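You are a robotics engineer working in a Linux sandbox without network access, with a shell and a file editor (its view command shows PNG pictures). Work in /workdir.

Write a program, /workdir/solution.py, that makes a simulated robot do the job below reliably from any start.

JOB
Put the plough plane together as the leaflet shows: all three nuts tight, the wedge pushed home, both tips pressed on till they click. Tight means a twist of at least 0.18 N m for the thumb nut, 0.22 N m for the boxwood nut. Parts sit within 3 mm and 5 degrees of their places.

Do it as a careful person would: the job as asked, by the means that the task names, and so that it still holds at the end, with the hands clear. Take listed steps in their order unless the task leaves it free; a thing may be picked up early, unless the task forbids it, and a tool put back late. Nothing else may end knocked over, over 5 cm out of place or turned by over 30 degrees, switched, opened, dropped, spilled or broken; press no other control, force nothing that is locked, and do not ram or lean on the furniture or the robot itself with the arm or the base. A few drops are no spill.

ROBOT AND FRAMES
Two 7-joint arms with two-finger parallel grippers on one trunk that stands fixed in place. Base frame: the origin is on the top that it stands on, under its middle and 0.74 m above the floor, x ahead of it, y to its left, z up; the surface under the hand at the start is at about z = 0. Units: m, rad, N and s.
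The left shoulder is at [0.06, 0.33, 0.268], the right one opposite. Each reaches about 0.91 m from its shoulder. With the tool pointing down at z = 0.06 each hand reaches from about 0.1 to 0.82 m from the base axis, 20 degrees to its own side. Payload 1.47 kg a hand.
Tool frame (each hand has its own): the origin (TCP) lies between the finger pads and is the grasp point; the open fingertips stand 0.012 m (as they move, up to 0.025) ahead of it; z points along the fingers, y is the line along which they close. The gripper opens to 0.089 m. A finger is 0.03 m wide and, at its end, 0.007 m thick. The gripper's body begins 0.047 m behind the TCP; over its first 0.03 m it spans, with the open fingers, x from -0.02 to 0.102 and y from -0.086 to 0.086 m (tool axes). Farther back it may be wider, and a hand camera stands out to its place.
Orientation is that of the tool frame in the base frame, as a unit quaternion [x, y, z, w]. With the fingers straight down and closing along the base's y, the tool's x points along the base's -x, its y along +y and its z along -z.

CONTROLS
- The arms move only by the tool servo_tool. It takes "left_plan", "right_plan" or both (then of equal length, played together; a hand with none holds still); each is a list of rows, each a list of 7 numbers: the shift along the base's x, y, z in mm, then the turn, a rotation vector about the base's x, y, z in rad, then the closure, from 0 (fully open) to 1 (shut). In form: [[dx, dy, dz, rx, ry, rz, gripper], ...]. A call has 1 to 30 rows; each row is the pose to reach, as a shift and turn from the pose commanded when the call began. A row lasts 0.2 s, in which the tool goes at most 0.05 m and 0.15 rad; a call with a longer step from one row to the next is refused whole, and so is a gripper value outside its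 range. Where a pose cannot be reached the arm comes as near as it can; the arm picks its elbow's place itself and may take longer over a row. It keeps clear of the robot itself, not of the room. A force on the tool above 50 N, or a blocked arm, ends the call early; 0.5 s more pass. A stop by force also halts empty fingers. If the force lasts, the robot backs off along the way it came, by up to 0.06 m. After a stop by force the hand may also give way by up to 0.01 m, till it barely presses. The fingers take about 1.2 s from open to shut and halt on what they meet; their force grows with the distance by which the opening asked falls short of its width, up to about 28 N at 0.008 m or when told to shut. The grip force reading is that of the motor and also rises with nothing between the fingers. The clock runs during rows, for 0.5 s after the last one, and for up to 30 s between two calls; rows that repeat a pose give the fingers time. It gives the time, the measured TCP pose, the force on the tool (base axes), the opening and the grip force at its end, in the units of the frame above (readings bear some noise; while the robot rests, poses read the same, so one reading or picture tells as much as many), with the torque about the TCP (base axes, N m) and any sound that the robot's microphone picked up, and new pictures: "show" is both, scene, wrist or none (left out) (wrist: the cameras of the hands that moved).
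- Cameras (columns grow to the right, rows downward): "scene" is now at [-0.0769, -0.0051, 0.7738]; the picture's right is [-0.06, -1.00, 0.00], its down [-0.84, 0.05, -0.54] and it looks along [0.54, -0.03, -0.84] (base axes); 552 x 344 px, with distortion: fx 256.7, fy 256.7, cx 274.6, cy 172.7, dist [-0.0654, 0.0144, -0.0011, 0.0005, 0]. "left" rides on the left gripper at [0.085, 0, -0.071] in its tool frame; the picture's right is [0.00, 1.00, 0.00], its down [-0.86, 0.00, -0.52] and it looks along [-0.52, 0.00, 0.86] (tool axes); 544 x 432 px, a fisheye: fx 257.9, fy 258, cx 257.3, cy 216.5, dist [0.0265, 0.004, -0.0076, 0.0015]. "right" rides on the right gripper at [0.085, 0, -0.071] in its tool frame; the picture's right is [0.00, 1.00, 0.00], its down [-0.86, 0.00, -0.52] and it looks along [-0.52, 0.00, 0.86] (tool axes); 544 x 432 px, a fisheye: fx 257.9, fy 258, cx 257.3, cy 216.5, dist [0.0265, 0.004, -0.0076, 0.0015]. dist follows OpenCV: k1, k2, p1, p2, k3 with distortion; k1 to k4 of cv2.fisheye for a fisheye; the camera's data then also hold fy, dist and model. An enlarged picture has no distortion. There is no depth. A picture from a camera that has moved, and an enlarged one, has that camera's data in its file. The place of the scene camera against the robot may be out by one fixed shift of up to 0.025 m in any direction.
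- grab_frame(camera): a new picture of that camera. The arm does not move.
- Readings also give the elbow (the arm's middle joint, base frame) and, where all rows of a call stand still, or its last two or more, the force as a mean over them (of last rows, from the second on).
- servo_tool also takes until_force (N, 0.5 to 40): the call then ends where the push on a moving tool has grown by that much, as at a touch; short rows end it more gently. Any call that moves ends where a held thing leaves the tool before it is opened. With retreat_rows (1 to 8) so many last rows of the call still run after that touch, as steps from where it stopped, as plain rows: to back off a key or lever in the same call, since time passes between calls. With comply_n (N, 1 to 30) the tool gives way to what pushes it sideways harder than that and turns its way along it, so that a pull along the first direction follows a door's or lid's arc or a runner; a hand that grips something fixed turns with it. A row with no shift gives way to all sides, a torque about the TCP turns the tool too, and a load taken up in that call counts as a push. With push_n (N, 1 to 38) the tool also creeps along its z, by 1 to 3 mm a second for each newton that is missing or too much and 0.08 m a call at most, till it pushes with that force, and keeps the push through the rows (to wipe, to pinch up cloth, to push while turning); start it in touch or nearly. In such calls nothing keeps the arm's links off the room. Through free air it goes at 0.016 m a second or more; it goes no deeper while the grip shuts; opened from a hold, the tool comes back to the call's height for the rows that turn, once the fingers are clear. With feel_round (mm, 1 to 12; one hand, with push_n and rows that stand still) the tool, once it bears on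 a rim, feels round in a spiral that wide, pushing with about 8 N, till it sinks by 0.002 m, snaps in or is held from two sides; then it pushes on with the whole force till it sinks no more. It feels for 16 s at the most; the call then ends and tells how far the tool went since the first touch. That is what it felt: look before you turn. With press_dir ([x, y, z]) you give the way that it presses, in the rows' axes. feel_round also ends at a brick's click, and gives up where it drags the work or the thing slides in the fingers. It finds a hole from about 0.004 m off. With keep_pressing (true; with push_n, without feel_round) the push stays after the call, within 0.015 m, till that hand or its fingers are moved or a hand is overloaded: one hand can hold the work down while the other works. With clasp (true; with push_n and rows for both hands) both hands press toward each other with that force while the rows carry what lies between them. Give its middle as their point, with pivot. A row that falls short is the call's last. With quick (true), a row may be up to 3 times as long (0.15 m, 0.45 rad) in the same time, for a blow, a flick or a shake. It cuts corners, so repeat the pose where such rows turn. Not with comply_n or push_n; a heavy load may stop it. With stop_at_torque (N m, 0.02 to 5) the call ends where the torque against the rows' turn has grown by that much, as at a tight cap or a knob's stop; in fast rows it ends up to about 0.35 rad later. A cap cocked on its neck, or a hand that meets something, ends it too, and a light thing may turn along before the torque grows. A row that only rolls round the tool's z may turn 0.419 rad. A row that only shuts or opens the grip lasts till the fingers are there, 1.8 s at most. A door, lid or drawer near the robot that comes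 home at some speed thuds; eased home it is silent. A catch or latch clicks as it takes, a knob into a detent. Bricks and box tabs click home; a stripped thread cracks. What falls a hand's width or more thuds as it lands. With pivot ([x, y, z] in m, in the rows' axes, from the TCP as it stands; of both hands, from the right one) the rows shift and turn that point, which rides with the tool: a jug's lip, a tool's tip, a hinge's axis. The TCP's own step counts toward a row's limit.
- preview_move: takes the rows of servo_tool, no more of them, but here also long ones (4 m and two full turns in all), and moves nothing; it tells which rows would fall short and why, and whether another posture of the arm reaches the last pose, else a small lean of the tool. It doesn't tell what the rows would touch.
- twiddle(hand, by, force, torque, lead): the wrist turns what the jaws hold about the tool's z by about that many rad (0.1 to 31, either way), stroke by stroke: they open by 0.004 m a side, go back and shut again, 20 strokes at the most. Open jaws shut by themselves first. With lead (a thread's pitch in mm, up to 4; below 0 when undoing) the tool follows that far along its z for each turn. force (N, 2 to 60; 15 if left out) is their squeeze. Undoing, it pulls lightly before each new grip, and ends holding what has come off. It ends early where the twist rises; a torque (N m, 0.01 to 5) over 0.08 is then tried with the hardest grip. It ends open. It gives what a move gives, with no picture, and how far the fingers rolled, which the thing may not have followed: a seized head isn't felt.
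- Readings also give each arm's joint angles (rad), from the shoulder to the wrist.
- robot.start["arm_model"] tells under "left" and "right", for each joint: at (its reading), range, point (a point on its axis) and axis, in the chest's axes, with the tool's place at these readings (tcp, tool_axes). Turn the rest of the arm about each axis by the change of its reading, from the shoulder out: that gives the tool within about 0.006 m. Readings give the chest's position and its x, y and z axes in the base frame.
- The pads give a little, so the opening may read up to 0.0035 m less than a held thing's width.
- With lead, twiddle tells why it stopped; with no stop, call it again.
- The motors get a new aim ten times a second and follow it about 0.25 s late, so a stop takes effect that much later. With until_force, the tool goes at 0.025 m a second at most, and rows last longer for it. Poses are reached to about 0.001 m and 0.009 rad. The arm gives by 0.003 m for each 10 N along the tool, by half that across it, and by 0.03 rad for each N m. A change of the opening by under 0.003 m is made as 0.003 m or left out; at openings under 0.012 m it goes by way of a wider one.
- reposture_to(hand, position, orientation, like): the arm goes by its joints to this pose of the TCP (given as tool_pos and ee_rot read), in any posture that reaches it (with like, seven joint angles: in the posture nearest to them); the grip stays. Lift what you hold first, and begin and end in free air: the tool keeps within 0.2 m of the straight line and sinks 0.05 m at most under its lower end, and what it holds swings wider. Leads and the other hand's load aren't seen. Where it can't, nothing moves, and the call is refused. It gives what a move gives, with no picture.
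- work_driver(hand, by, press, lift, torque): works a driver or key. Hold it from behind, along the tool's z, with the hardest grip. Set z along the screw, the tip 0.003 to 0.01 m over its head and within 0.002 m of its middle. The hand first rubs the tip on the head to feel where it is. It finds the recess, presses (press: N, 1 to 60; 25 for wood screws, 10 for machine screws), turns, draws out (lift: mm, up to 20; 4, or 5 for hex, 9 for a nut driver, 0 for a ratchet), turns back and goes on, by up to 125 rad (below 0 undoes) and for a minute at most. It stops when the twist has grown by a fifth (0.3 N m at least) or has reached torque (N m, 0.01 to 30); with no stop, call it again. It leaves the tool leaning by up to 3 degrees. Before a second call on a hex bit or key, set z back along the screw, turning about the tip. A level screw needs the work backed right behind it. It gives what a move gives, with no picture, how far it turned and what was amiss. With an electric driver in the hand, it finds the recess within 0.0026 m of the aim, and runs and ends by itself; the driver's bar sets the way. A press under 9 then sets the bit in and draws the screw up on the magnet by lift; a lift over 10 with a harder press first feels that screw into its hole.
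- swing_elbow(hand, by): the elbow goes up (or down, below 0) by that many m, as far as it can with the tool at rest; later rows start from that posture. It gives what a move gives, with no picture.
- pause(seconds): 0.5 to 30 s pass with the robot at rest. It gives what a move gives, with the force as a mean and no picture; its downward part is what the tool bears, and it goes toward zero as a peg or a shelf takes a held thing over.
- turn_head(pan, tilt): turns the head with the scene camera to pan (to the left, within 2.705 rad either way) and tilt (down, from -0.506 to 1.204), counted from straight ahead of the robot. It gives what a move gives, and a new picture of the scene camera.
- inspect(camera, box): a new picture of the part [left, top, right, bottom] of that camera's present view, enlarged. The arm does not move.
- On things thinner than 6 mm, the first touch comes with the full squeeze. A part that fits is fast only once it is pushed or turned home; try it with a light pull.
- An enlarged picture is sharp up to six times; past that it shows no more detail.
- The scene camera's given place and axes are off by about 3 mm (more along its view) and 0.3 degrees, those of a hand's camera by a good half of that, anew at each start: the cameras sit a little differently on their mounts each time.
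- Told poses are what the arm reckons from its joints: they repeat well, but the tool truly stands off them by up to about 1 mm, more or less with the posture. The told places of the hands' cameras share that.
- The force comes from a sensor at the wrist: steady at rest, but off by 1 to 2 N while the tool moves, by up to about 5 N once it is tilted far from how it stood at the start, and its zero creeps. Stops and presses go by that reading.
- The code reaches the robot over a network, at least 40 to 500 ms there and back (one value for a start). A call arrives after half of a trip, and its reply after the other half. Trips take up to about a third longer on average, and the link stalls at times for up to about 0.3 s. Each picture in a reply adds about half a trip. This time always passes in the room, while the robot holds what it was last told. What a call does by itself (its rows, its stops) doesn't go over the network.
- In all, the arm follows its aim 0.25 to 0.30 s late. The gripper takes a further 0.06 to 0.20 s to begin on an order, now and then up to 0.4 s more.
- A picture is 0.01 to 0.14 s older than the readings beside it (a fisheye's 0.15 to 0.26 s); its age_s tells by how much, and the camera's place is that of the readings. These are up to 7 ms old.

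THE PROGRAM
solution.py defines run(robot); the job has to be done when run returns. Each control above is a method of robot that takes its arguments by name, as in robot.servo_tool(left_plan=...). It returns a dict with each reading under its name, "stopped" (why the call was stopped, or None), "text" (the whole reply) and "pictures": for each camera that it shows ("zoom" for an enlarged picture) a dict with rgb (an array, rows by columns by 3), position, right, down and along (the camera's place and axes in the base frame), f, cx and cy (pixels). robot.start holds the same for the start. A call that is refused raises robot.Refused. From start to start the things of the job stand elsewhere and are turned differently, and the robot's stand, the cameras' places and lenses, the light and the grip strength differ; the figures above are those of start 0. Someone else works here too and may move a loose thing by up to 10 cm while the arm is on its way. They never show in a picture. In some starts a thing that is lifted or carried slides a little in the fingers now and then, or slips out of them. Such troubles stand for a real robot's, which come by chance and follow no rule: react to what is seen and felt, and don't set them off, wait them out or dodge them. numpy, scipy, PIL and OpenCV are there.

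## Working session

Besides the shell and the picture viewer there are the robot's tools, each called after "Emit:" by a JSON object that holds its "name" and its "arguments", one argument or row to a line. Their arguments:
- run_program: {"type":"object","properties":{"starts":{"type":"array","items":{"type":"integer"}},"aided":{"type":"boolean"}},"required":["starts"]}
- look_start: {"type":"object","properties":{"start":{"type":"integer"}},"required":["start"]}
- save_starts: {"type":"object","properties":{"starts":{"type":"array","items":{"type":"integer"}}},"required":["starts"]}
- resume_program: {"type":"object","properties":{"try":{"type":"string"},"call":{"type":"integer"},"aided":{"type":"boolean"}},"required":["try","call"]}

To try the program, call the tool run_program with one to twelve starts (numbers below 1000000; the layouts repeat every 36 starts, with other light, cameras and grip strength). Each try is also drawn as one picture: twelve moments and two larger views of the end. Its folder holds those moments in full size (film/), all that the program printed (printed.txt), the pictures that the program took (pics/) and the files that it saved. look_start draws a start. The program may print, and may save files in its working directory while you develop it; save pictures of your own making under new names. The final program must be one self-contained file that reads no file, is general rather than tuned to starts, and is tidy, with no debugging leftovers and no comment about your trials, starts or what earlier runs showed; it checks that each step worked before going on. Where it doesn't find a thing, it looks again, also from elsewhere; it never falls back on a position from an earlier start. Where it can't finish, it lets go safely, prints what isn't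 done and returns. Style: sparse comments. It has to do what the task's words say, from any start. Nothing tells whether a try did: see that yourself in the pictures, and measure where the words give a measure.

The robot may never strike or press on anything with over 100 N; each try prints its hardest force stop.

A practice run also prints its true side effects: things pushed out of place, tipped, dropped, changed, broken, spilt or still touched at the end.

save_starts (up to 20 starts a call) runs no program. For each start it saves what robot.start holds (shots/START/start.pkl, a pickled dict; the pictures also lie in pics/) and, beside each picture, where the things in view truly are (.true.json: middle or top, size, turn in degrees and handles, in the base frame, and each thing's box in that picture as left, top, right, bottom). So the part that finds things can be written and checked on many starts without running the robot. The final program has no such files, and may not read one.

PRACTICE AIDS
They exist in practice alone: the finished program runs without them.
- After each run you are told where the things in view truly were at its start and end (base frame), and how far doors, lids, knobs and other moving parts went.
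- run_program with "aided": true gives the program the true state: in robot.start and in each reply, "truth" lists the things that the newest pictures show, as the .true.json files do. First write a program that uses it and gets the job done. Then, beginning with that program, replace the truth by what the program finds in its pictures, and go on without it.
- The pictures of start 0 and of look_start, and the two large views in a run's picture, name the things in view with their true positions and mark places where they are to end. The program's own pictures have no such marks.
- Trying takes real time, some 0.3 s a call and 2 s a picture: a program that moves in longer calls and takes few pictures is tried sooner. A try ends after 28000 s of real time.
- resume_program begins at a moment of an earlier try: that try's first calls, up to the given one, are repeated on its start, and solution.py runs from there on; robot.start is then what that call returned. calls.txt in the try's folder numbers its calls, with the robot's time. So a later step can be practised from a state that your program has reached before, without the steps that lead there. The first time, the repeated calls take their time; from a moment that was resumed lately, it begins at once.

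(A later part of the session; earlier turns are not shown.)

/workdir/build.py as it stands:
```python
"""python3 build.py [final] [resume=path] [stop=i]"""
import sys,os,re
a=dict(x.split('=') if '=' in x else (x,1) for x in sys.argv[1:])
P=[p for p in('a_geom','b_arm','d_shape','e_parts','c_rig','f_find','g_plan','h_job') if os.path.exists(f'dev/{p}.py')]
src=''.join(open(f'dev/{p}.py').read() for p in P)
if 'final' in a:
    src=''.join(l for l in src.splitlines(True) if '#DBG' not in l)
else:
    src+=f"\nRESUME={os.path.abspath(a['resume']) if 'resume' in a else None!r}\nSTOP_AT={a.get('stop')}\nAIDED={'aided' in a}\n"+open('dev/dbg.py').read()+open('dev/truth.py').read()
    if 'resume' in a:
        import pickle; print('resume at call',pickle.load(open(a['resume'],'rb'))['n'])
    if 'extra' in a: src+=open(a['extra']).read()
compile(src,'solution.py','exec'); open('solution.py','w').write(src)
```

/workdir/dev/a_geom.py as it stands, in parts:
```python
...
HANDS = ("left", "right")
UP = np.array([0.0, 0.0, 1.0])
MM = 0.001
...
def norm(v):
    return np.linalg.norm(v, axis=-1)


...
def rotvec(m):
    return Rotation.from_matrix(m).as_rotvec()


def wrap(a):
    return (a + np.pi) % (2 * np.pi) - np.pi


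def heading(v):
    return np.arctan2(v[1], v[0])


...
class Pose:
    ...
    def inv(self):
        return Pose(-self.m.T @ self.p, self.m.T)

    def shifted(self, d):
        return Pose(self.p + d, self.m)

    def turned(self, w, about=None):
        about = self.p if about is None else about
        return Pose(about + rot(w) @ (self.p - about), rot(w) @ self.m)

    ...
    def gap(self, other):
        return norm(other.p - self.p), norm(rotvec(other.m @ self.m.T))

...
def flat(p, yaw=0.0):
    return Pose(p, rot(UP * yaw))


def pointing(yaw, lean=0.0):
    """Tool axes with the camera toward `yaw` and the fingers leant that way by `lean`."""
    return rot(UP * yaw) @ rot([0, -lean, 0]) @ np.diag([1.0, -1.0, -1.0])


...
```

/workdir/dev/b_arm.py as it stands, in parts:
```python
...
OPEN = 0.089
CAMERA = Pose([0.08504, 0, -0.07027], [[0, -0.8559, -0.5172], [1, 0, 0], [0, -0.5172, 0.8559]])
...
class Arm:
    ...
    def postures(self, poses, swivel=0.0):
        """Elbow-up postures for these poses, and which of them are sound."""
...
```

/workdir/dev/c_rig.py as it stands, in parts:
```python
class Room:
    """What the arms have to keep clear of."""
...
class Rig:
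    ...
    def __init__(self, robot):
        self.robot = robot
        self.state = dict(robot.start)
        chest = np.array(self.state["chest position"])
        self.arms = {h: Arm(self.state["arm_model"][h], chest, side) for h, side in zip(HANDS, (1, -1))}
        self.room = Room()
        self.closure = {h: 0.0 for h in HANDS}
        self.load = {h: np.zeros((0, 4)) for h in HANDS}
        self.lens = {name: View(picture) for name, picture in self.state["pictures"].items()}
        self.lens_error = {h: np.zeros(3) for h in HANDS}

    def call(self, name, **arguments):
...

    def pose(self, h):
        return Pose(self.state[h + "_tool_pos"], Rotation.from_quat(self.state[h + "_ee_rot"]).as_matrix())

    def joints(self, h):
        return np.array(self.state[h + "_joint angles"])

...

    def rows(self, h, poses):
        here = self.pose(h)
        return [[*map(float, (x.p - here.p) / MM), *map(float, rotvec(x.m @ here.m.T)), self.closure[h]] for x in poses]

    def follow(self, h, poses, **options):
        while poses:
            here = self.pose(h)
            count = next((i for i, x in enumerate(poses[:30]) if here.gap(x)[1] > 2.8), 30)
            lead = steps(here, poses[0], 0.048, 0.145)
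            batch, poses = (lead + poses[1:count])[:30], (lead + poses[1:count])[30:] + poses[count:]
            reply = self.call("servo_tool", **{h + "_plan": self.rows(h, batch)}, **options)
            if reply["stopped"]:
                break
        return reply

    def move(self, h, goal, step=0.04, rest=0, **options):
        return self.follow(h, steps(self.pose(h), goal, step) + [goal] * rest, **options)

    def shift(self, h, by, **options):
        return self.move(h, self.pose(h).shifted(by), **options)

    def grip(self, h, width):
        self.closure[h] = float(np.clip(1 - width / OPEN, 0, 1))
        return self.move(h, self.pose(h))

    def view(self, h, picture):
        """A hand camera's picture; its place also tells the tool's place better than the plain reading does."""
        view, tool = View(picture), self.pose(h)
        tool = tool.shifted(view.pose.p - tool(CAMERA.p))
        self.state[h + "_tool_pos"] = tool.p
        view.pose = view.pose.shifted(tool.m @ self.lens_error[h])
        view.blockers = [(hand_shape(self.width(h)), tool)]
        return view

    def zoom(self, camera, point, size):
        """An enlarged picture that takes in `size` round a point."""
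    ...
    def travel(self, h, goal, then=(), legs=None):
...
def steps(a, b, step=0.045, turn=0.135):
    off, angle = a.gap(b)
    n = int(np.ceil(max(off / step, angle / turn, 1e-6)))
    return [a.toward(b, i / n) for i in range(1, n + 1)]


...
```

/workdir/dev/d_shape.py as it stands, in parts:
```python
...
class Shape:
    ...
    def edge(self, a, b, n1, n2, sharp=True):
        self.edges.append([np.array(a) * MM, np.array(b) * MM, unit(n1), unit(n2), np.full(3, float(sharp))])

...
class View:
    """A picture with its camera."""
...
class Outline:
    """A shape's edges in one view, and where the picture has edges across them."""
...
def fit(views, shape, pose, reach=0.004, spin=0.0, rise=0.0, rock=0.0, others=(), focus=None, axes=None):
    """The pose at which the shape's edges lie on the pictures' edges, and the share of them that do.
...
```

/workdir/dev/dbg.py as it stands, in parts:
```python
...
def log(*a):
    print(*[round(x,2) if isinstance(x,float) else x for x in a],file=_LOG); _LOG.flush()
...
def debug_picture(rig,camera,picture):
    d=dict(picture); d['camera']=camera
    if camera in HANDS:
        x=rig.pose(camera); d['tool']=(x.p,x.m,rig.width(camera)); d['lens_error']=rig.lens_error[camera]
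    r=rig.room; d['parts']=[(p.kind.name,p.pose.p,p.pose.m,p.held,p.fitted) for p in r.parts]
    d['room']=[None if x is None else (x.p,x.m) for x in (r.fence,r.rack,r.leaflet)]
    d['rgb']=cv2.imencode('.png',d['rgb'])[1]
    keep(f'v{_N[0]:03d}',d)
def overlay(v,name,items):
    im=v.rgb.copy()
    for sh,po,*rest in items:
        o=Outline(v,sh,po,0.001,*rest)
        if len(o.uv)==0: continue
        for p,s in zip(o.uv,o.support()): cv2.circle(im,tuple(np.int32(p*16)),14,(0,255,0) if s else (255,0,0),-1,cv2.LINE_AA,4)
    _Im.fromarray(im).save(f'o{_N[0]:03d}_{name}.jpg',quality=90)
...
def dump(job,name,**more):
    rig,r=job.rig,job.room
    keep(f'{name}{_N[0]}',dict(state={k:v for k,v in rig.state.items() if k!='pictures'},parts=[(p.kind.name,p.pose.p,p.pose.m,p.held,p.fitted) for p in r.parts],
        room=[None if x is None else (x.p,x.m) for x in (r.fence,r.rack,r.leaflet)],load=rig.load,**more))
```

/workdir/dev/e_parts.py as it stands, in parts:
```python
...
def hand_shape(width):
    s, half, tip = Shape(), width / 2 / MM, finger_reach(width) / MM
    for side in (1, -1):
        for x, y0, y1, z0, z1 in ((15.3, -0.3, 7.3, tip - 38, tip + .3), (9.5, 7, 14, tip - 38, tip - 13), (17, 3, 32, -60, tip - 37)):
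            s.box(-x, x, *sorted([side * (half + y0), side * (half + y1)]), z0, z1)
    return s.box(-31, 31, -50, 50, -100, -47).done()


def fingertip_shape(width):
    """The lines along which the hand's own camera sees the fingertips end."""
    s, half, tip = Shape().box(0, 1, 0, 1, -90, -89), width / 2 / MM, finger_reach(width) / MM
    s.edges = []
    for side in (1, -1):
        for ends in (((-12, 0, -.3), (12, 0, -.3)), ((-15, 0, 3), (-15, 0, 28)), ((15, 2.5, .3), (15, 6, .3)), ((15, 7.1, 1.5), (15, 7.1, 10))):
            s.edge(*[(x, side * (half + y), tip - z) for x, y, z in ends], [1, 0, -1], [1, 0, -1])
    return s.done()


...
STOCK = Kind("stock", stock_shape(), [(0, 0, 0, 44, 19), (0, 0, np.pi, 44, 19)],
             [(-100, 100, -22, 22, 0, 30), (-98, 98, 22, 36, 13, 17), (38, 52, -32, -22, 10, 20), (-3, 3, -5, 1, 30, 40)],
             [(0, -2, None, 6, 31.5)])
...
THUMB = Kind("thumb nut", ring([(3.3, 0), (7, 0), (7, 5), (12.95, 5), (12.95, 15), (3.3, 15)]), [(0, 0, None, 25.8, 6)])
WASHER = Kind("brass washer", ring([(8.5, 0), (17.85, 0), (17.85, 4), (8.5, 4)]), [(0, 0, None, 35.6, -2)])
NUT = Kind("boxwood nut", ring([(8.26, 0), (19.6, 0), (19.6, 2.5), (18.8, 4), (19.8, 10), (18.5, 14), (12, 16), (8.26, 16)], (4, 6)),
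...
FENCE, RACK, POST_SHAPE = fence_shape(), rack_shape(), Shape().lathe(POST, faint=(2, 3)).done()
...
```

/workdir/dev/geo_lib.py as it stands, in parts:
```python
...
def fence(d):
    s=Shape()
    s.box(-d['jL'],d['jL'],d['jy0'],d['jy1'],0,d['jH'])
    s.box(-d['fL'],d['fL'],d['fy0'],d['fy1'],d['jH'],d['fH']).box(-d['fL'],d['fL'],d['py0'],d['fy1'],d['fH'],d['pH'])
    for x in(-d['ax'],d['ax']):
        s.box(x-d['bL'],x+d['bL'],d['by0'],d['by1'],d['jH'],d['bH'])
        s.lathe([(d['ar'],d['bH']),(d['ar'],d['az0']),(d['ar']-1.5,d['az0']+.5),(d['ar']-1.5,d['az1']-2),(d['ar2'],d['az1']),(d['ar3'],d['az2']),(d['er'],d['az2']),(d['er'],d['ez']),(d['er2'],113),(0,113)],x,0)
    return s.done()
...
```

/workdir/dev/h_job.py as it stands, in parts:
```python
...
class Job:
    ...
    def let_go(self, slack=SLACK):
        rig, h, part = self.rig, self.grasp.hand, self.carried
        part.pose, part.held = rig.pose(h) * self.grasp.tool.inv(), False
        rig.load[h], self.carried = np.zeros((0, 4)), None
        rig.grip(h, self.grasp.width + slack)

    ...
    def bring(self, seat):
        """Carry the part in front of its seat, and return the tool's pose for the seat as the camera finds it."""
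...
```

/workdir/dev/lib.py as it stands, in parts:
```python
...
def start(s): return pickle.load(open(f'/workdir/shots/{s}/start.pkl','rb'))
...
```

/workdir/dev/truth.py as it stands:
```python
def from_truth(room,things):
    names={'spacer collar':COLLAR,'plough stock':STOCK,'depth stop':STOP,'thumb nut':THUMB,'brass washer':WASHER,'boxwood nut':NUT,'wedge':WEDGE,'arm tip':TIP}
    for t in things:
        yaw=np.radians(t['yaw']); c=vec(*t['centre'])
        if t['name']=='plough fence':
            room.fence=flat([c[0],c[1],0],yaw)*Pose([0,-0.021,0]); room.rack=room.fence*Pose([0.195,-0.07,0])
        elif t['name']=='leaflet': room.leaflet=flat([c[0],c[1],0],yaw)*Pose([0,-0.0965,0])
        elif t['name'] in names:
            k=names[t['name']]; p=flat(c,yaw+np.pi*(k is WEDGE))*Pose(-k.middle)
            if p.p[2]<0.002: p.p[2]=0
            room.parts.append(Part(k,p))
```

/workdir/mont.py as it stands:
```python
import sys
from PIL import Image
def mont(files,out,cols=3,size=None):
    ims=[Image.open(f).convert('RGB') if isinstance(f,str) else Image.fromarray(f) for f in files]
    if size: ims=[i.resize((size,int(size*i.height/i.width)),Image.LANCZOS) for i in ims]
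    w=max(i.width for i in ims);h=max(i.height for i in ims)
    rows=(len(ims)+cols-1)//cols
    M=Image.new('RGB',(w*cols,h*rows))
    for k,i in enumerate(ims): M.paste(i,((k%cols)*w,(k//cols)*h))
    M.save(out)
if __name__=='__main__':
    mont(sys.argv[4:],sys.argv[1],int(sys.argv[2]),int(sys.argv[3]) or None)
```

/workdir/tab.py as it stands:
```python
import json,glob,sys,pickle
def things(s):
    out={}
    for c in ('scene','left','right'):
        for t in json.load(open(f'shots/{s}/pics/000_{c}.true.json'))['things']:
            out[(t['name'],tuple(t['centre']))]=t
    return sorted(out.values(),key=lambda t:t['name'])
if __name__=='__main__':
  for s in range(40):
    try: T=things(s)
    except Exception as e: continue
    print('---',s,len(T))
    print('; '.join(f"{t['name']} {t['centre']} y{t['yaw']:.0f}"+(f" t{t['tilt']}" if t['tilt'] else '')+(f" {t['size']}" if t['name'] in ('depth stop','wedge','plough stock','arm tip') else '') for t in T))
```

```bash
cd /workdir && python3 - <<'E'
p='dev/c_rig.py'; s=open(p).read()
s=s.replace('''        self.room = Room()
''','''        self.room = Room()
        self.aim = {h: self.reading(h) for h in HANDS}
''')
old=s[s.index("    def pose(self, h):"):s.index("    def joints")]
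s=s.replace(old,'''    def reading(self, h):
        return Pose(self.state[h + "_tool_pos"], Rotation.from_quat(self.state[h + "_ee_rot"]).as_matrix())

    def pose(self, h):
        """Where the tool was last sent, which is steadier than its reading."""
        return self.aim[h]

''')
old=s[s.index("    def rows(self, h, poses):"):s.index("    def move(self")]
s=s.replace(old,'''    def row(self, h, pose, width=None):
        if width is not None:
            self.closure[h] = float(np.clip(1 - width / OPEN, 0, 1))
        here = self.pose(h)
        return [*map(float, (pose.p - here.p) / MM), *map(float, rotvec(pose.m @ here.m.T)), self.closure[h]]

    def servo(self, h, rows, **options):
        here = self.pose(h)
        reply = self.call("servo_tool", **{h + "_plan": rows}, **options)
        self.aim[h] = here.turned(rows[-1][3:6]).shifted(np.array(rows[-1][:3]) * MM)
        off, angle = self.aim[h].gap(self.reading(h))
        if reply["stopped"] or "push_n" in options or off > 0.015 or angle > 0.05:
            self.aim[h] = self.reading(h)
        return reply

    def follow(self, h, poses, **options):
        while poses:
            here = self.pose(h)
            count = next((i for i, x in enumerate(poses[:30]) if here.gap(x)[1] > 2.8), 30)
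            lead = steps(here, poses[0], 0.048, 0.145)
            batch, poses = (lead + poses[1:count])[:30], (lead + poses[1:count])[30:] + poses[count:]
            reply = self.servo(h, [self.row(h, x) for x in batch], **options)
            if reply["stopped"]:
                break
        return reply

''')
s=s.replace('''        self.closure[h] = float(np.clip(1 - width / OPEN, 0, 1))
        return self.move(h, self.pose(h))
''','''        return self.servo(h, [self.row(h, self.pose(h), width)])
''')
s=s.replace('''        view, tool = View(picture), self.pose(h)
        tool = tool.shifted(view.pose.p - tool(CAMERA.p))
        self.state[h + "_tool_pos"] = tool.p
''','''        view, tool = View(picture), self.reading(h)
        tool = self.aim[h] = tool.shifted(view.pose.p - tool(CAMERA.p))
''')
s=s.replace('''                if reply["stopped"]:
                    break
            off, angle = self.pose(h).gap(goal)
''','''                    self.aim[h] = self.reading(h)
                if reply["stopped"]:
                    break
            off, angle = self.reading(h).gap(goal)
''')
open(p,'w').write(s)
p='dev/dbg.py'; s=open(p).read()
s=s.replace("x=rig.pose(camera); d['tool']","x=rig.reading(camera); d['tool']")
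open(p,'w').write(s)
E
cat > /tmp/x1.py <<'E'

def _seatings(self, grasp, seat, _old=Job.seatings):
    out=_old(self,grasp,seat)
    if seat.kind is THUMB:
        out=[(c,x) for c,x in out if abs(self.room.fence.m[:,0]@x.m[:,1])>0.85]
    if seat.how==self.screw_on:
        q=self.rig.arms[grasp.hand].postures([x for _,x in out])[0]
        side=self.rig.arms[grasp.hand].side
        log('j7',q[:,6],[round(heading(x.m[:,0]),2) for _,x in out])
        b=heading(self.room.fence.p-self.rig.arms[grasp.hand].shoulder) 
        out=sorted([(abs(wrap(heading(x.m[:,0])-b-2.1)),x) for _,x in out],key=lambda a:a[0])
    return out
Job.seatings=_seatings
def screw_on(self,seat):
    rig,h=self.rig,self.grasp.hand; kind=seat.kind
    goal=self.bring(seat)
    rig.move(h,goal.shifted(UP*(seat.depth+0.004)),0.01)
    rig.move(h,goal,0.002,until_force=4)
    log('above goal',(rig.pose(h).p-goal.p)/MM)
    pitch=1.0 if kind is THUMB else 2.0
    w=self.grasp.width; sweep=4.1; n=10
    def nut():
        v=rig.zoom(h,self.room.fence(seat.pose.p)+UP*0.012,0.08)
        po,s=fit([v],kind.shape,flat(rig.pose(h)(self.grasp.tool.inv().p)),0.004,rise=0.004)
        log('nut',(po.p-self.room.fence(seat.pose.p))/MM,s,'j',rig.joints(h)); overlay(v,'nut',[(kind.shape,po)])
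    c=lambda w:float(1-w/OPEN)
    log(rig.robot.preview_move(**{h+'_plan':[[0,0,-0.3*i,0,0,-0.41*i,c(w)] for i in range(1,11)]})['text'])
    for k in range(10):
        rows=[[0,0,0,0,0,0,c(w-0.004)]]+[[0,0,0,0,0,-sweep*i/n,c(w-0.004)] for i in range(1,n+1)]
        here=rig.pose(h)
        r=rig.servo(h,rows,stop_at_torque=0.08); log('j',rig.joints(h))
        if r['stopped']: break
        d=-pitch*sweep/6.283
        rows=[[0,0,0,0,0,0,c(w+0.006)],[0,0,8,0,0,0,c(w+0.006)]]+[[0,0,8,0,0,sweep*i/n,c(w+0.006)] for i in range(1,n+1)]+[[0,0,8,0,0,sweep,c(w+0.006)],[0,0,d,0,0,sweep,c(w+0.006)]]
        r=rig.servo(h,rows)
        if k%2: nut()
    rig.closure[h]=c(w-0.004)
    rig.move(h,rig.pose(h),rest=2)
    r=rig.call('twiddle',hand=h,by=3,lead=pitch,torque=0.25)
    rig.aim[h]=rig.reading(h); rig.closure[h]=c(w+0.008)
    nut()
    self.let_go(); rig.shift(h,UP*0.04)
    # touch test
    t=rig.pose(h); spot=Pose(self.room.fence([0,-0.12,0.05]),pointing(heading(t.m[:,0])))
    rig.travel(h,spot.shifted(UP*.03)); rig.grip(h,OPEN); rig.move(h,spot.shifted(-UP*.03)); 
    for z in (0.014,0.012,0.010,0.008,0.006,0.010):
        rig.move(h,Pose([*spot.p[:2],z],spot.m),rest=2)
    rig.shift(h,UP*.04)
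Job.screw_on=screw_on
E
python3 build.py stop=5 resume=runs/016_start19/ck4.pkl extra=/tmp/x1.py
```

```text
resume at call 56
```

Emit:
{"name": "resume_program", "arguments": {
  "try": "016_start19",
  "call": 56,
  "aided": true
}}

```text
start 19: the program ran to its end; ended at 239 s after 49 calls; force stops 0; side effects: none; picture: runs/019_start19/film.png
truly, at the start (base frame, m): plough stock middle [0.724, 0.016, 0.02], turned 119.0 degrees; wedge middle [0.701, -0.189, 0.006], turned -59.0 degrees; depth stop middle [0.149, 0.118, 0.009], turned 153.0 degrees; spacer collar middle [0.596, -0.186, 0.006], turned -88.0 degrees; brass washer middle [0.305, 0.035, 0.019], turned -180.0 degrees; spacer collar middle [0.448, 0.1, 0.006], turned 91.0 degrees; brass washer middle [0.25, 0.035, 0.019], turned 180.0 degrees; thumb nut middle [0.263, -0.162, 0.008], turned 12.0 degrees; boxwood nut middle [0.363, -0.195, 0.008], turned 126.0 degrees; arm tip middle [0.272, -0.093, 0.009], turned -116.0 degrees; boxwood nut middle [0.377, 0.048, 0.008], turned 18.0 degrees; arm tip middle [0.457, -0.145, 0.009], turned -22.0 degrees; leaflet middle [0.459, -0.373, 0.133], turned 180.0 degrees; plough fence middle [0.5, -0.056, 0.061], turned 180.0 degrees
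truly, at the end (base frame, m): plough stock middle [0.501, -0.036, 0.07], turned 180.0 degrees; wedge middle [0.701, -0.189, 0.006], turned -59.0 degrees; depth stop middle [0.501, -0.039, 0.086], turned -179.0 degrees; spacer collar middle [0.441, -0.036, 0.044], turned -89.0 degrees; brass washer middle [0.305, 0.035, 0.019], turned -180.0 degrees; brass washer middle [0.25, 0.035, 0.019], turned 180.0 degrees; thumb nut middle [0.501, -0.032, 0.09], turned 126.0 degrees; boxwood nut middle [0.363, -0.195, 0.008], turned 126.0 degrees; arm tip middle [0.272, -0.093, 0.009], turned -116.0 degrees; boxwood nut middle [0.377, 0.048, 0.008], turned 18.0 degrees; arm tip middle [0.457, -0.145, 0.009], turned -22.0 degrees; plough fence middle [0.501, -0.057, 0.061], turned 180.0 degrees; leaflet middle [0.459, -0.373, 0.133], turned 180.0 degrees
```

```bash
cd /workdir && cut -c1-500 $(ls -d runs/* | tail -1)/log.txt
```

```text
checkpoint 4 after call 56
j7 [-0.36 -0.62 -0.88 -1.15 -1.41  1.73  2.00  2.26  2.52  2.78] [np.float64(-1.05), np.float64(-1.31), np.float64(-1.57), np.float64(-1.83), np.float64(-2.09), np.float64(1.05), np.float64(1.31), np.float64(1.57), np.float64(1.83), np.float64(2.09)]
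j7 [-0.45 -0.71 -0.97 -1.24 -1.50  1.64  1.91  2.17  2.43  2.69] [np.float64(1.05), np.float64(1.31), np.float64(1.57), np.float64(1.83), np.float64(2.09), np.float64(-1.05), np.float64(-1.31), np.float64(-1.57), np.float64(-1.83), np.float64(-2.09)]
== fit thumb nut [ 0.26 -0.16  0.00] [(np.float64(0.1), 'left', 0), (np.float64(0.1), 'left', 0)]
  #57 t111.3 r5 servo left_plan=11 p[0.2631,-0.1629,0.0758] F[0.3,-0.1,-0.1] T[0.01,0.04,0.0] w0.0129 g0.1
  #58 t112.8 r7 servo left_plan=1 p[0.2634,-0.1627,0.0759] F[0.3,0.0,-0.1] T[0.0,0.03,0.0] w0.034 g0.1
look thumb nut [-0.54 -0.29 -0.00] 0.0 0.6
  #60 t116.3 r13 servo left_plan=6 until_force=6 p[0.2625,-0.1624,0.031] F[0.0,-0.1,-0.1] T[0.02,-0.01,0.0] w0.034 g0.0
  #61 t117.8 r15 servo left_plan=1 p[0.2624,-0.162,0.0306] F[0.3,0.0,-0.2] T[0.01,0.04,0.0] w0.026 g21.9
j7 [-0.36 -0.62 -0.88 -1.15 -1.41  1.73  2.00  2.26  2.52  2.78] [np.float64(-1.05), np.float64(-1.31), np.float64(-1.57), np.float64(-1.83), np.float64(-2.09), np.float64(1.05), np.float64(1.31), np.float64(1.57), np.float64(1.83), np.float64(2.09)]
  #62 t123.3 r24 servo left_plan=22 p[0.5002,-0.0306,0.1447] F[0.1,0.0,-1.0] T[0.0,0.01,0.0] w0.026 g22.2
held [0.09 0.13 1.28] -0.11 0.55 free [-0.19  0.19  0.26] [-0.75  0.20 -0.00]
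target [ 1.44 -0.11 -0.00] 0.49
  #64 t125.5 r30 servo left_plan=2 p[0.5019,-0.0312,0.1255] F[0.2,0.1,-0.6] T[-0.01,0.02,-0.01] w0.026 g22.1
  #65 t127.6 r35 servo left_plan=6 until_force=4 p[0.501,-0.0317,0.1197] F[-0.5,0.2,0.5] T[0.03,0.09,-0.02] w0.0255 g21.9 stopped in row 6 (left hand): the force on the tool changed by as much as was asked; the commanded pose now lies on the row's line, as far along as the tool got
above goal [-0.29 -0.54  4.86]
every row is in reach
  #66 t131.9 r54 servo left_plan=11 stop_at_torque=0.08 p[0.5008,-0.0317,0.1193] F[-2.7,0.3,-1.5] T[0.0,0.04,0.02] w0.0255 g9.4
j [ 0.42  0.46  0.30  1.77 -0.16  0.94 -2.00]
  #67 t135.9 r61 servo left_plan=14 p[0.5016,-0.0314,0.1194] F[0.4,0.1,-0.1] T[-0.02,0.05,0.0] w0.032 g0.0
  #68 t140.0 r78 servo left_plan=11 stop_at_torque=0.08 p[0.5013,-0.0317,0.1181] F[-2.7,0.2,0.0] T[0.02,0.06,0.03] w0.0255 g10.4
j [ 0.41  0.47  0.31  1.76 -0.17  0.94 -2.00]
  #69 t143.9 r86 servo left_plan=14 p[0.5018,-0.0314,0.1182] F[0.0,0.0,0.2] T[0.0,0.0,0.0] w0.0313 g0.0
nut [ 0.35 -1.23  2.90] 0.64 j [ 0.98  0.47 -0.34  1.76  0.19  0.94  1.87]
  #71 t148.6 r104 servo left_plan=11 stop_at_torque=0.08 p[0.5008,-0.0316,0.1174] F[-2.5,0.5,-0.1] T[-0.01,0.07,0.02] w0.026 g10.5
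j [ 0.38  0.47  0.35  1.77 -0.20  0.94 -1.98]
  #72 t152.5 r111 servo left_plan=14 p[0.5024,-0.0313,0.1179] F[0.4,-0.3,0.4] T[0.04,0.05,0.0] w0.032 g0.2
  #73 t155.9 r125 servo left_plan=11 stop_at_torque=0.08 p[0.5006,-0.0317,0.117] F[-4.4,0.8,0.0] T[-0.02,0.09,0.03] w0.0255 g10.7
j [ 0.37  0.47  0.36  1.77 -0.20  0.93 -1.98]
  #74 t160.2 r133 servo left_plan=14 p[0.5019,-0.0313,0.1168] F[0.2,-0.2,0.1] T[0.03,0.01,0.0] w0.032 g0.0
nut [ 0.63 -0.73  1.67] 0.61 j [ 0.95  0.47 -0.30  1.76  0.17  0.93  1.88]
  #76 t165.2 r153 servo left_plan=11 stop_at_torque=0.08 p[0.5008,-0.032,0.1163] F[-2.6,0.5,-0.4] T[-0.01,0.02,0.02] w0.026 g10.6
j [ 0.36  0.48  0.38  1.76 -0.22  0.94 -1.96]
  #77 t169.4 r162 servo left_plan=14 p[0.5016,-0.0319,0.1161] F[0.1,-0.1,-0.2] T[0.02,0.02,0.01] w0.032 g0.0
  #78 t172.9 r176 servo left_plan=11 stop_at_torque=0.08 p[0.5012,-0.0316,0.1157] F[-3.0,1.1,0.6] T[0.02,0.02,0.02] w0.0255 g11.2
j [ 0.34  0.48  0.41  1.77 -0.23  0.94 -1.96]
  #79 t177.1 r187 servo left_plan=14 p[0.5016,-0.0309,0.116] F[0.1,-0.2,-0.2] T[0.02,0.0,0.01] w0.032 g0.1
nut [ 0.45 -1.28  0.47] 0.64 j [ 0.92  0.46 -0.27  1.77  0.15  0.93  1.89]
  #81 t181.2 r203 servo left_plan=11 stop_at_torque=0.08 p[0.5003,-0.0318,0.1155] F[-4.8,1.2,1.4] T[0.03,0.07,0.02] w0.026 g10.4
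j [ 0.29  0.49  0.46  1.77 -0.26  0.94 -1.94]
  #82 t185.8 r215 servo left_plan=14 p[0.5019,-0.0309,0.1143] F[0.2,0.2,-0.1] T[-0.03,0.03,0.01] w0.032 g0.0
  #83 t189.3 r230 servo left_plan=11 stop_at_torque=0.08 p[0.5006,-0.0316,0.114] F[-2.6,0.0,-0.4] T[0.03,0.07,0.03] w0.0255 g9.9
j [ 0.27  0.50  0.48  1.76 -0.28  0.94 -1.93]
  #84 t193.3 r239 servo left_plan=14 p[0.5019,-0.0314,0.1143] F[0.3,0.1,-0.6] T[-0.01,0.03,0.0] w0.032 g0.1
nut [ 0.65 -0.99 -0.92] 0.68 j [ 0.83  0.46 -0.16  1.77  0.10  0.92  1.93]
  #86 t197.9 r261 servo left_plan=11 stop_at_torque=0.08 p[0.5005,-0.0317,0.1134] F[-2.2,0.5,-0.1] T[0.03,0.07,0.03] w0.0255 g10.7
j [ 0.26  0.51  0.50  1.77 -0.29  0.94 -1.91]
  #87 t201.8 r269 servo left_plan=14 p[0.5017,-0.0317,0.1134] F[0.1,-0.3,-0.2] T[0.04,0.02,0.01] w0.0313 g0.1
  #88 t204.7 r277 servo left_plan=11 stop_at_torque=0.08 p[0.5024,-0.0316,0.1132] F[-0.1,0.1,0.3] T[0.01,0.03,-0.05] w0.0255 g10.0 stopped in row 6 (left hand): the torque grew by the amount asked; the commanded pose is now the measured one
j [ 0.63  0.46  0.07  1.76 -0.04  0.92  0.73]
  #89 t206.2 r282 servo left_plan=3 p[0.5024,-0.0316,0.1133] F[0.4,0.5,0.1] T[-0.01,0.03,-0.03] w0.0255 g9.6
  #90 t218.6 r326 twidd by=3 lead=1.0 torque=0.25 p[0.5025,-0.0314,0.1127] F[0.2,2.2,-1.6] T[0.11,0.05,0.02] w0.038 g0.1 fingers rolled: 0.192 strokes: 2 stopped: the twist at the wrist rose to the torque asked for
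nut [-0.73 -1.51 -1.36] 0.66 j [ 0.58  0.47  0.12  1.76 -0.07  0.93  0.47]
  #92 t220.6 r336 servo left_plan=1 p[0.5026,-0.0326,0.1138] F[-0.2,1.5,0.5] T[0.03,0.02,0.01] w0.034 g0.0
  #93 t221.9 r340 servo left_plan=2 p[0.5022,-0.0317,0.1528] F[0.3,-0.1,0.0] T[0.02,0.03,0.0] w0.034 g0.1
  #94 t224.1 r343 servo left_plan=6 p[0.5012,0.0841,0.0803] F[0.3,-0.1,-0.2] T[0.0,0.03,0.01] w0.034 g0.1
  #95 t226.0 r345 servo left_plan=1 p[0.4998,0.0842,0.0798] F[0.2,-0.2,-0.2] T[0.02,0.03,0.0] w0.0883 g0.1
  #96 t227.5 r347 servo left_plan=2 p[0.5004,0.0842,0.0196] F[0.1,0.0,-0.2] T[0.0,0.01,0.0] w0.0883 g0.1
  #97 t229.1 r349 servo left_plan=3 p[0.5004,0.0844,0.0145] F[0.0,0.2,-0.1] T[-0.03,-0.01,0.01] w0.0883 g0.2
  #98 t230.6 r351 servo left_plan=3 p[0.5004,0.0841,0.0125] F[0.3,0.1,0.0] T[-0.02,0.03,0.0] w0.0883 g0.1
  #99 t232.1 r353 servo left_plan=3 p[0.5005,0.0839,0.0122] F[-1.3,0.7,3.7] T[0.03,0.06,0.01] w0.0888 g1.2
  #100 t233.6 r355 servo left_plan=3 p[0.5005,0.0838,0.0121] F[-3.7,2.4,8.7] T[0.04,0.1,0.03] w0.0892 g1.6
  #101 t235.2 r357 servo left_plan=3 p[0.5005,0.0838,0.0121] F[-5.9,3.5,13.2] T[0.07,0.11,0.02] w0.0892 g1.0
  #102 t236.7 r359 servo left_plan=3 p[0.5005,0.0838,0.0122] F[-1.8,1.3,4.5] T[0.04,0.07,0.01] w0.0892 g0.5
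  #103 t237.8 r361 servo left_plan=1 p[0.4993,0.0847,0.0498] F[0.2,-0.2,-0.7] T[0.03,0.04,0.0] w0.0883 g0.1
look thumb nut [ 2.37  1.31 -0.00] -0.0 0.57
checkpoint 5 after call 104
```

```bash
cd /workdir && cat > /tmp/a3.py <<'E'
exec(open('/workdir/dev/lib.py').read())
exec(open('/workdir/dev/truth.py').read())
from tab import things
class R: parts=[]
rows=[]
for s in range(40):
    room=R(); room.parts=[]; from_truth(room,things(s)); st=start(s)
    for h in HANDS:
        v=View(st['pictures'][h]); t=tool(st,h); t=t.shifted(v.pose.p-t(CAMERA.p))
        seen,sup=fit([v],fingertip_shape(0.0888),t,0.006,rise=0.004,axes=t.m@CAMERA.m); e=-t.inv()(seen.p)
        v.blockers=[(hand_shape(0.0888),t)]
        for nm,sh,p in [('fence',FENCE,room.fence)]+[('stock',STOCK.shape,q.pose) for q in room.parts if q.kind is STOCK]:
            o=Outline(v,sh,p,0.002)
            if len(o.uv)<150: continue
            po,sp=fit([v],sh,p,0.006,0.02,rise=0.02)
            if sp>0.6 and sup>0.8: rows.append([s,h=='left',nm=='fence',st[h+'_grip_width']/MM,*(e/MM),*(-t.m.T@(po.p-p.p)/MM),norm(po.p-v.pose.p),sp,len(o.uv)])
r=np.array(rows); np.save('/tmp/cal.npy',r)
for k,m in(('fence',r[:,2]==1),('stock',r[:,2]==0)):
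    x=r[m]; d=x[:,7:10]-x[:,4:7]
    print(k,len(x),'finger mean',x[:,4:7].mean(0),'sd',x[:,4:7].std(0),'| object mean',x[:,7:10].mean(0),'sd',x[:,7:10].std(0),'| diff median',np.median(d,0),'sd',d.std(0),'corr z',np.corrcoef(x[:,6],x[:,9])[0,1])
print(np.unique(r[:,3],return_counts=True)); print(r[r[:,0]==19]); print(r[r[:,0]==28])
E
time python3 /tmp/a3.py
```

```text
fence 73 finger mean [-0.62  0.41  1.08] sd [1.2  0.87 1.59] | object mean [ 0.56  1.08 -3.47] sd [1.51 1.83 1.94] | diff median [ 1.07  0.57 -4.45] sd [0.97 1.45 1.39] corr z 0.707812292644665
stock 54 finger mean [-0.64  0.44  0.99] sd [1.24 0.88 1.56] | object mean [ 0.46  1.1  -3.39] sd [2.53 2.27 2.6 ] | diff median [ 0.86  1.16 -4.05] sd [2.39 2.06 2.26] corr z 0.5003347580370098
(array([88.7, 88.8, 88.9, 89. ]), array([32, 75, 13,  7]))
[[ 19.     1.     1.    88.8    0.62   0.39  -1.38   1.73   1.69  -5.5    0.42   0.73 638.  ]
 [ 19.     1.     0.    88.8    0.62   0.39  -1.38   1.48   2.25  -4.53   0.53   0.74 234.  ]
 [ 19.     0.     1.    88.8    2.3   -0.09   0.75   4.02  -2.63  -2.48   0.46   0.76 498.  ]
 [ 19.     0.     0.    88.8    2.3   -0.09   0.75   4.28  -1.83  -1.93   0.58   0.77 295.  ]]
[[ 28.     1.     1.    88.8    0.3    1.01  -1.13   1.76   2.67  -3.18   0.4    0.72 659.  ]
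 [ 28.     1.     0.    88.8    0.3    1.01  -1.13   1.55   2.51  -3.4    0.47   0.77 299.  ]
 [ 28.     0.     1.    88.8    0.15   0.63   0.45   3.26   0.66  -3.87   0.43   0.69 666.  ]
 [ 28.     0.     0.    88.8    0.15   0.63   0.45   2.63   1.98  -1.03   0.57   0.66 208.  ]]
real	0m8.420s
user	0m15.583s
sys	0m0.605s
```

```bash
cd /workdir
python3 - <<'E'
p='dev/e_parts.py'; s=open(p).read()
s=s.replace("s.edge(*[(x, side * (half + y), tip - z) for x, y, z in ends]","s.edge(*[(x + 0.7, side * (half + y), tip - z - 2.2) for x, y, z in ends]")
s=s.replace("[(0, 0, None, 35.6, -2)]","[(0, 0, None, 35.6, -1)]")
open(p,'w').write(s)
import pickle,numpy as np
d=pickle.load(open('runs/019_start19/ck5.pkl','rb')); d['misc'][2]['left']=d['misc'][2]['left']+np.array([.0007,0,-.0022]); pickle.dump(d,open('runs/019_start19/ck5b.pkl','wb'))
E
cat > /tmp/x1.py <<'E'

def _seatings(self, grasp, seat, _old=Job.seatings):
    out=_old(self,grasp,seat)
    if seat.how==self.screw_on:
        b=heading(self.room.fence.p-self.rig.arms[grasp.hand].shoulder) 
        out=sorted([(0.1*abs(wrap(heading(x.m[:,0])-b-2.6)),x) for _,x in out],key=lambda a:a[0])
    return out
Job.seatings=_seatings
def screw_on(self,seat):
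    rig,h=self.rig,self.grasp.hand; kind=seat.kind
    goal=self.bring(seat)
    rig.move(h,goal.shifted(UP*(seat.depth+0.004)),0.01)
    rig.move(h,goal,0.002,until_force=6)
    log('above goal',(rig.pose(h).p-goal.p)/MM)
    pitch=3.0
    w=self.grasp.width; sweep=5.3; n=13
    def nut():
        v=rig.zoom(h,self.room.fence(seat.pose.p)+UP*0.02,0.08)
        po,s=fit([v],kind.shape,flat(rig.pose(h)(self.grasp.tool.inv().p)),0.004,rise=0.004)
        log('nut',(po.p-self.room.fence(seat.pose.p))/MM,s,'j',rig.joints(h)); overlay(v,'nut',[(kind.shape,po)])
    nut()
    c=lambda w:float(1-w/OPEN)
    for k in range(10):
        d=-pitch*sweep/6.283
        rows=[[0,0,0,0,0,0,c(w-0.004)]]+[[0,0,d*i/n,0,0,-sweep*i/n,c(w-0.004)] for i in range(1,n+1)]
        try: r=rig.servo(h,rows,stop_at_torque=0.1)
        except Failed as e:
            log(e); rows=[[0,0,d/2,0,0,0,c(w-0.004)]]+[[0,0,d/2,0,0,-sweep*i/n,c(w-0.004)] for i in range(1,n+1)]+[[0,0,d,0,0,-sweep,c(w-0.004)]]
            r=rig.servo(h,rows,stop_at_torque=0.1)
        log('j',rig.joints(h))
        if r['stopped']: break
        rows=[[0,0,0,0,0,0,c(w+0.007)]]+[[0,0,0,0,0,sweep*i/n,c(w+0.007)] for i in range(1,n+1)]
        if k==0:
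            try: r=rig.servo(h,[[0,0,0,0,0,0,c(w+0.007)]]+[[0,0,0,0,0,sweep*i/5,c(w+0.007)] for i in range(1,6)],quick=True)
            except Failed as e: log(e); r=rig.servo(h,rows)
        else: r=rig.servo(h,rows)
        rig.closure[h]=c(w+0.007)
        nut()
    r=rig.call('twiddle',hand=h,by=3,lead=pitch,torque=0.3)
    rig.aim[h]=rig.reading(h); rig.closure[h]=c(w+0.008)
    nut()
    self.let_go(); rig.shift(h,UP*0.04)
Job.screw_on=screw_on
E
python3 build.py stop=8 resume=runs/019_start19/ck5b.pkl extra=/tmp/x1.py; tail -2 runs/019_start19/calls.txt
```

```text
resume at call 104
104 237.8 s servo_tool
105 238.3 s inspect
```

Emit:
{"name": "resume_program", "arguments": {
  "try": "019_start19",
  "call": 105,
  "aided": true
}}

```text
start 19: the program ran to its end; ended at 394 s after 63 calls; force stops 0; side effects: none; picture: runs/020_start19/film.png
truly, at the start (base frame, m): plough stock middle [0.724, 0.016, 0.02], turned 119.0 degrees; wedge middle [0.701, -0.189, 0.006], turned -59.0 degrees; depth stop middle [0.149, 0.118, 0.009], turned 153.0 degrees; spacer collar middle [0.596, -0.186, 0.006], turned -88.0 degrees; brass washer middle [0.305, 0.035, 0.019], turned -180.0 degrees; spacer collar middle [0.448, 0.1, 0.006], turned 91.0 degrees; brass washer middle [0.25, 0.035, 0.019], turned 180.0 degrees; thumb nut middle [0.263, -0.162, 0.008], turned 12.0 degrees; boxwood nut middle [0.363, -0.195, 0.008], turned 126.0 degrees; arm tip middle [0.272, -0.093, 0.009], turned -116.0 degrees; boxwood nut middle [0.377, 0.048, 0.008], turned 18.0 degrees; arm tip middle [0.457, -0.145, 0.009], turned -22.0 degrees; leaflet middle [0.459, -0.373, 0.133], turned 180.0 degrees; plough fence middle [0.5, -0.056, 0.061],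 turned 180.0 degrees
truly, at the end (base frame, m): plough stock middle [0.5, -0.035, 0.07], turned -180.0 degrees; wedge middle [0.701, -0.189, 0.006], turned -59.0 degrees; depth stop middle [0.5, -0.038, 0.086], turned -179.0 degrees; brass washer middle [0.56, -0.035, 0.082], turned -165.0 degrees; brass washer middle [0.441, -0.036, 0.082], turned -164.0 degrees; thumb nut middle [0.5, -0.031, 0.09], turned 126.0 degrees; boxwood nut middle [0.363, -0.195, 0.008], turned 126.0 degrees; arm tip middle [0.272, -0.093, 0.009], turned -116.0 degrees; boxwood nut middle [0.561, -0.035, 0.092], turned 93.0 degrees; arm tip middle [0.457, -0.145, 0.009], turned -22.0 degrees; plough fence middle [0.501, -0.056, 0.061], turned -180.0 degrees; leaflet middle [0.459, -0.373, 0.133], turned 180.0 degrees
```

```bash
cd /workdir; cut -c1-330 $(ls -d runs/* | tail -1)/log.txt
```

```text
checkpoint 5 after call 104
== fit brass washer [0.30 0.04 0.02] [(np.float64(0.0), 'left', 0), (np.float64(0.0), 'left', 0)]
  #105 t241.2 r337 servo left_plan=7 p[0.3054,0.035,0.0853] F[0.2,0.0,-0.3] T[0.0,0.03,0.0] w0.0883 g0.1
  #106 t243.1 r339 servo left_plan=1 p[0.3054,0.0351,0.0852] F[0.2,-0.4,-0.1] T[0.06,0.02,0.0] w0.0432 g0.1
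look brass washer [-0.85  0.19  0.00] -0.0 0.96
  #108 t246.6 r346 servo left_plan=7 until_force=6 p[0.3049,0.0351,0.0405] F[0.3,-0.2,0.2] T[0.02,0.04,0.01] w0.0432 g0.0
  #109 t248.6 r349 servo left_plan=1 p[0.305,0.035,0.0409] F[0.3,0.2,0.6] T[-0.02,0.02,0.01] w0.0352 g21.7
  #110 t252.1 r357 servo left_plan=12 p[0.5614,-0.0354,0.1616] F[0.1,-0.2,0.1] T[0.03,0.0,0.0] w0.0352 g21.6
held [ 0.15 -0.05 -0.43] -0.16 0.94 free [ 0.05 -0.00 -0.05] [0.09 0.06 0.00]
target [-0.01 -1.02  0.00] 0.63
lift 0.0
  #112 t254.2 r362 servo left_plan=2 p[0.5598,-0.0363,0.1417] F[0.2,-0.2,-0.3] T[0.03,0.03,0.01] w0.0352 g21.7
  #113 t256.7 r368 servo left_plan=8 until_force=18 p[0.5603,-0.0367,0.1045] F[-0.2,0.3,2.2] T[0.04,0.01,0.02] w0.0352 g22.0
short by [0.00 0.00 0.50]
  #114 t258.3 r375 servo left_plan=3 p[0.5603,-0.0366,0.1045] F[0.6,0.0,2.5] T[0.04,0.0,0.02] w0.0352 g21.7
  #115 t259.6 r382 servo left_plan=1 p[0.5594,-0.0365,0.1037] F[0.2,-0.7,0.8] T[0.04,0.04,0.0] w0.0432 g0.1
  #116 t260.9 r385 servo left_plan=1 p[0.5601,-0.0362,0.1425] F[0.4,0.0,0.4] T[-0.01,0.06,0.0] w0.0432 g0.0
look brass washer [-0.24 -1.52  0.00] 0.0 0.95
checkpoint 6 after call 117
== fit brass washer [0.25 0.04 0.02] [(np.float64(0.0), 'left', 0), (np.float64(0.01), 'left', 0)]
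  #118 t265.1 r393 servo left_plan=11 p[0.2496,0.0351,0.0857] F[-0.1,0.0,-0.2] T[0.01,-0.01,0.01] w0.0432 g0.1
look brass washer [-0.46 -0.04  0.00] -0.0 0.97
  #120 t268.6 r400 servo left_plan=6 until_force=6 p[0.2499,0.0353,0.0403] F[0.0,-0.2,0.0] T[0.04,0.0,0.01] w0.0432 g0.0
  #121 t270.1 r402 servo left_plan=1 p[0.2498,0.0352,0.0407] F[0.0,-0.2,0.6] T[0.04,0.0,0.01] w0.0361 g21.6
  #122 t273.0 r408 servo left_plan=9 p[0.4413,-0.0348,0.1604] F[0.3,-0.4,-0.2] T[0.06,0.03,0.01] w0.0361 g21.7
held [ 0.36 -0.07 -0.33] 0.23 0.92 free [-0.24  0.02  0.25] [-0.49 -0.37 -0.00]
target [-0.15 -0.93  0.00] 0.66
lift 0.0
  #124 t275.1 r415 servo left_plan=2 p[0.4398,-0.0359,0.1412] F[0.2,-0.3,-0.3] T[0.05,0.03,0.01] w0.0361 g22.2
  #125 t277.6 r421 servo left_plan=8 until_force=18 p[0.44,-0.0363,0.1045] F[-0.5,0.3,2.8] T[0.06,0.04,0.03] w0.0361 g22.1
short by [0.00 0.00 0.50]
  #126 t279.2 r429 servo left_plan=3 p[0.4401,-0.0364,0.1045] F[-0.5,0.2,2.7] T[0.05,0.03,0.03] w0.0361 g21.6
  #127 t280.7 r437 servo left_plan=1 p[0.4404,-0.0365,0.1037] F[0.7,0.0,0.7] T[0.03,0.03,0.01] w0.0437 g0.0
  #128 t282.0 r441 servo left_plan=1 p[0.4398,-0.0361,0.1421] F[0.0,-0.3,0.7] T[0.04,-0.01,0.01] w0.0437 g0.1
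look brass washer [-0.16 -1.24  0.00] 0.0 0.94
checkpoint 7 after call 129
== fit boxwood nut [0.38 0.05 0.00] [(np.float64(0.02), 'left', 0), (np.float64(0.04), 'left', 0)]
  #130 t285.2 r447 servo left_plan=7 p[0.3774,0.0472,0.0716] F[0.3,0.2,0.6] T[-0.03,0.04,0.01] w0.0437 g0.0
  #131 t286.8 r449 servo left_plan=1 p[0.3772,0.0472,0.0718] F[0.3,0.0,0.4] T[0.0,0.04,0.01] w0.0476 g0.1
look boxwood nut [-0.79  0.05  0.00] 0.0 0.69
  #133 t290.3 r455 servo left_plan=6 until_force=6 p[0.3769,0.0485,0.0267] F[0.5,-0.4,0.1] T[0.05,0.06,0.0] w0.0476 g0.1
  #134 t292.4 r459 servo left_plan=1 p[0.3768,0.0486,0.0268] F[0.2,0.0,0.2] T[0.01,0.03,0.0] w0.0391 g21.2
  #135 t297.6 r468 servo left_plan=21 p[0.5607,-0.0356,0.1644] F[0.4,-0.5,0.2] T[0.05,0.06,0.0] w0.0391 g21.4
held [0.08 0.02 0.14] -0.05 0.63 free [-0.09  0.01  0.07] [-0.01 -0.07  0.00]
target [ 0.17 -0.87  0.00] 0.77
  #137 t300.1 r474 servo left_plan=3 p[0.5608,-0.0358,0.1429] F[0.1,-0.1,-0.1] T[0.02,0.0,0.0] w0.0391 g21.6
  #138 t304.1 r484 servo left_plan=17 until_force=6 p[0.5605,-0.0364,0.1213] F[0.4,-0.4,0.8] T[0.03,0.06,0.01] w0.0391 g21.6 stopped in row 15 (left hand): the force on the tool changed by as much as was asked; the commanded pose now lies on the row's line, as far along as the tool got
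above goal [ 0.33 -0.45 10.21]
nut [ 0.34 -1.37 10.26] 0.59 j [ 0.75  0.62 -0.15  1.50  0.10  1.03  2.40]
  #140 t308.9 r502 servo left_plan=14 stop_at_torque=0.1 p[0.561,-0.0357,0.1198] F[-1.0,0.1,2.5] T[-0.01,0.03,0.03] w0.0391 g9.3
j [ 0.08  0.77  0.77  1.47 -0.56  1.14 -2.52]
servo_tool was refused: row 2 steps farther than a row can; nothing moved
  #141 t313.6 r511 servo left_plan=14 p[0.5611,-0.036,0.1187] F[0.4,0.1,0.1] T[-0.01,0.05,0.0] w0.0467 g0.2
nut [ 0.46 -1.20  8.96] 0.54 j [ 0.75  0.62 -0.16  1.50  0.11  1.03  2.41]
  #143 t318.5 r525 servo left_plan=14 stop_at_torque=0.1 p[0.5609,-0.0359,0.1173] F[-1.1,0.6,2.2] T[0.01,0.03,-0.01] w0.04 g10.2
j [ 0.07  0.77  0.77  1.48 -0.56  1.13 -2.52]
  #144 t322.5 r533 servo left_plan=14 p[0.5607,-0.0367,0.1167] F[0.3,-0.6,-0.1] T[0.07,0.04,0.01] w0.046 g0.1
nut [ 0.58 -0.58  7.44] 0.54 j [ 0.76  0.62 -0.17  1.50  0.11  1.03  2.41]
  #146 t327.3 r552 servo left_plan=14 stop_at_torque=0.1 p[0.5608,-0.0359,0.1148] F[-0.5,0.1,2.1] T[0.04,0.1,0.0] w0.0391 g10.7
j [ 0.07  0.77  0.77  1.48 -0.56  1.12 -2.52]
  #147 t331.3 r560 servo left_plan=14 p[0.561,-0.0356,0.1138] F[-0.1,-0.2,0.0] T[0.03,-0.03,0.0] w0.0467 g0.0
nut [ 0.66 -1.21  5.71] 0.52 j [ 0.77  0.63 -0.18  1.51  0.12  1.02  2.40]
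  #149 t336.9 r579 servo left_plan=14 stop_at_torque=0.1 p[0.5605,-0.0357,0.1122] F[-0.3,0.7,2.4] T[0.05,0.06,0.0] w0.04 g10.6
j [ 0.06  0.78  0.79  1.48 -0.58  1.12 -2.50]
  #150 t340.9 r586 servo left_plan=14 p[0.5612,-0.036,0.1111] F[0.3,-0.3,0.1] T[0.05,0.04,0.01] w0.046 g0.0
nut [-0.00  0.50  5.78] 0.66 j [ 0.78  0.64 -0.19  1.50  0.13  1.02  2.39]
  #152 t346.1 r603 servo left_plan=14 stop_at_torque=0.1 p[0.5607,-0.036,0.1096] F[-0.7,0.0,2.0] T[0.04,0.03,0.01] w0.0391 g10.4
j [ 0.06  0.79  0.79  1.49 -0.58  1.11 -2.51]
  #153 t350.3 r612 servo left_plan=14 p[0.5612,-0.0351,0.1088] F[0.4,0.0,0.0] T[0.0,0.05,0.01] w0.0465 g0.1
nut [ 1.19 -1.19  1.25] 0.33 j [ 0.78  0.64 -0.20  1.50  0.13  1.02  2.39]
  #155 t355.5 r632 servo left_plan=14 stop_at_torque=0.1 p[0.561,-0.0362,0.1077] F[-1.2,0.4,3.2] T[0.02,0.1,0.03] w0.04 g10.6
j [ 0.07  0.79  0.78  1.49 -0.59  1.11 -2.50]
  #156 t359.7 r640 servo left_plan=14 p[0.5609,-0.0369,0.1062] F[-0.3,-0.1,0.2] T[0.01,-0.02,0.01] w0.046 g0.1
nut [-0.47  0.50  2.88] 0.57 j [ 0.79  0.64 -0.20  1.51  0.14  1.00  2.38]
  #158 t364.3 r661 servo left_plan=14 stop_at_torque=0.1 p[0.5608,-0.036,0.1052] F[0.3,0.7,2.5] T[-0.01,0.16,0.04] w0.0391 g9.2
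j [ 0.07  0.79  0.78  1.48 -0.59  1.11 -2.51]
  #159 t368.9 r679 servo left_plan=14 p[0.5615,-0.0354,0.1039] F[0.5,-0.3,-0.1] T[0.05,0.06,0.0] w0.0467 g0.1
nut [ 1.15 -1.98 -5.57] 0.31 j [ 0.76  0.64 -0.17  1.52  0.12  1.00  2.40]
  #161 t371.6 r691 servo left_plan=14 stop_at_torque=0.1 p[0.5605,-0.0363,0.1044] F[0.5,-0.4,0.8] T[0.02,0.13,0.0] w0.04 g10.2 stopped in row 4 (left hand): the torque grew by the amount asked; the commanded pose is now the measured one
j [ 0.70  0.63 -0.09  1.52  0.07  0.99  2.00]
  #162 t389.6 r770 twidd by=3 lead=3.0 torque=0.3 p[0.5601,-0.0361,0.1041] F[0.7,0.1,0.2] T[-0.02,0.09,0.0] w0.0584 g0.0 fingers rolled: 0.995 strokes: 2 stopped: the twist at the wrist rose to the torque asked for
nut [ 1.31 -0.14  1.43] 0.62 j [ 0.54  0.63  0.12  1.52 -0.09  0.99  0.90]
  #164 t391.7 r775 servo left_plan=1 p[0.5601,-0.0361,0.104] F[0.6,-0.1,-0.1] T[0.02,0.08,0.01] w0.0471 g0.1
  #165 t393.0 r777 servo left_plan=2 p[0.5596,-0.0361,0.1433] F[0.5,-0.1,-0.7] T[0.0,0.07,0.01] w0.0471 g0.1
look boxwood nut [-0.45 -0.93  0.00] 0.0 0.7
checkpoint 8 after call 166
```

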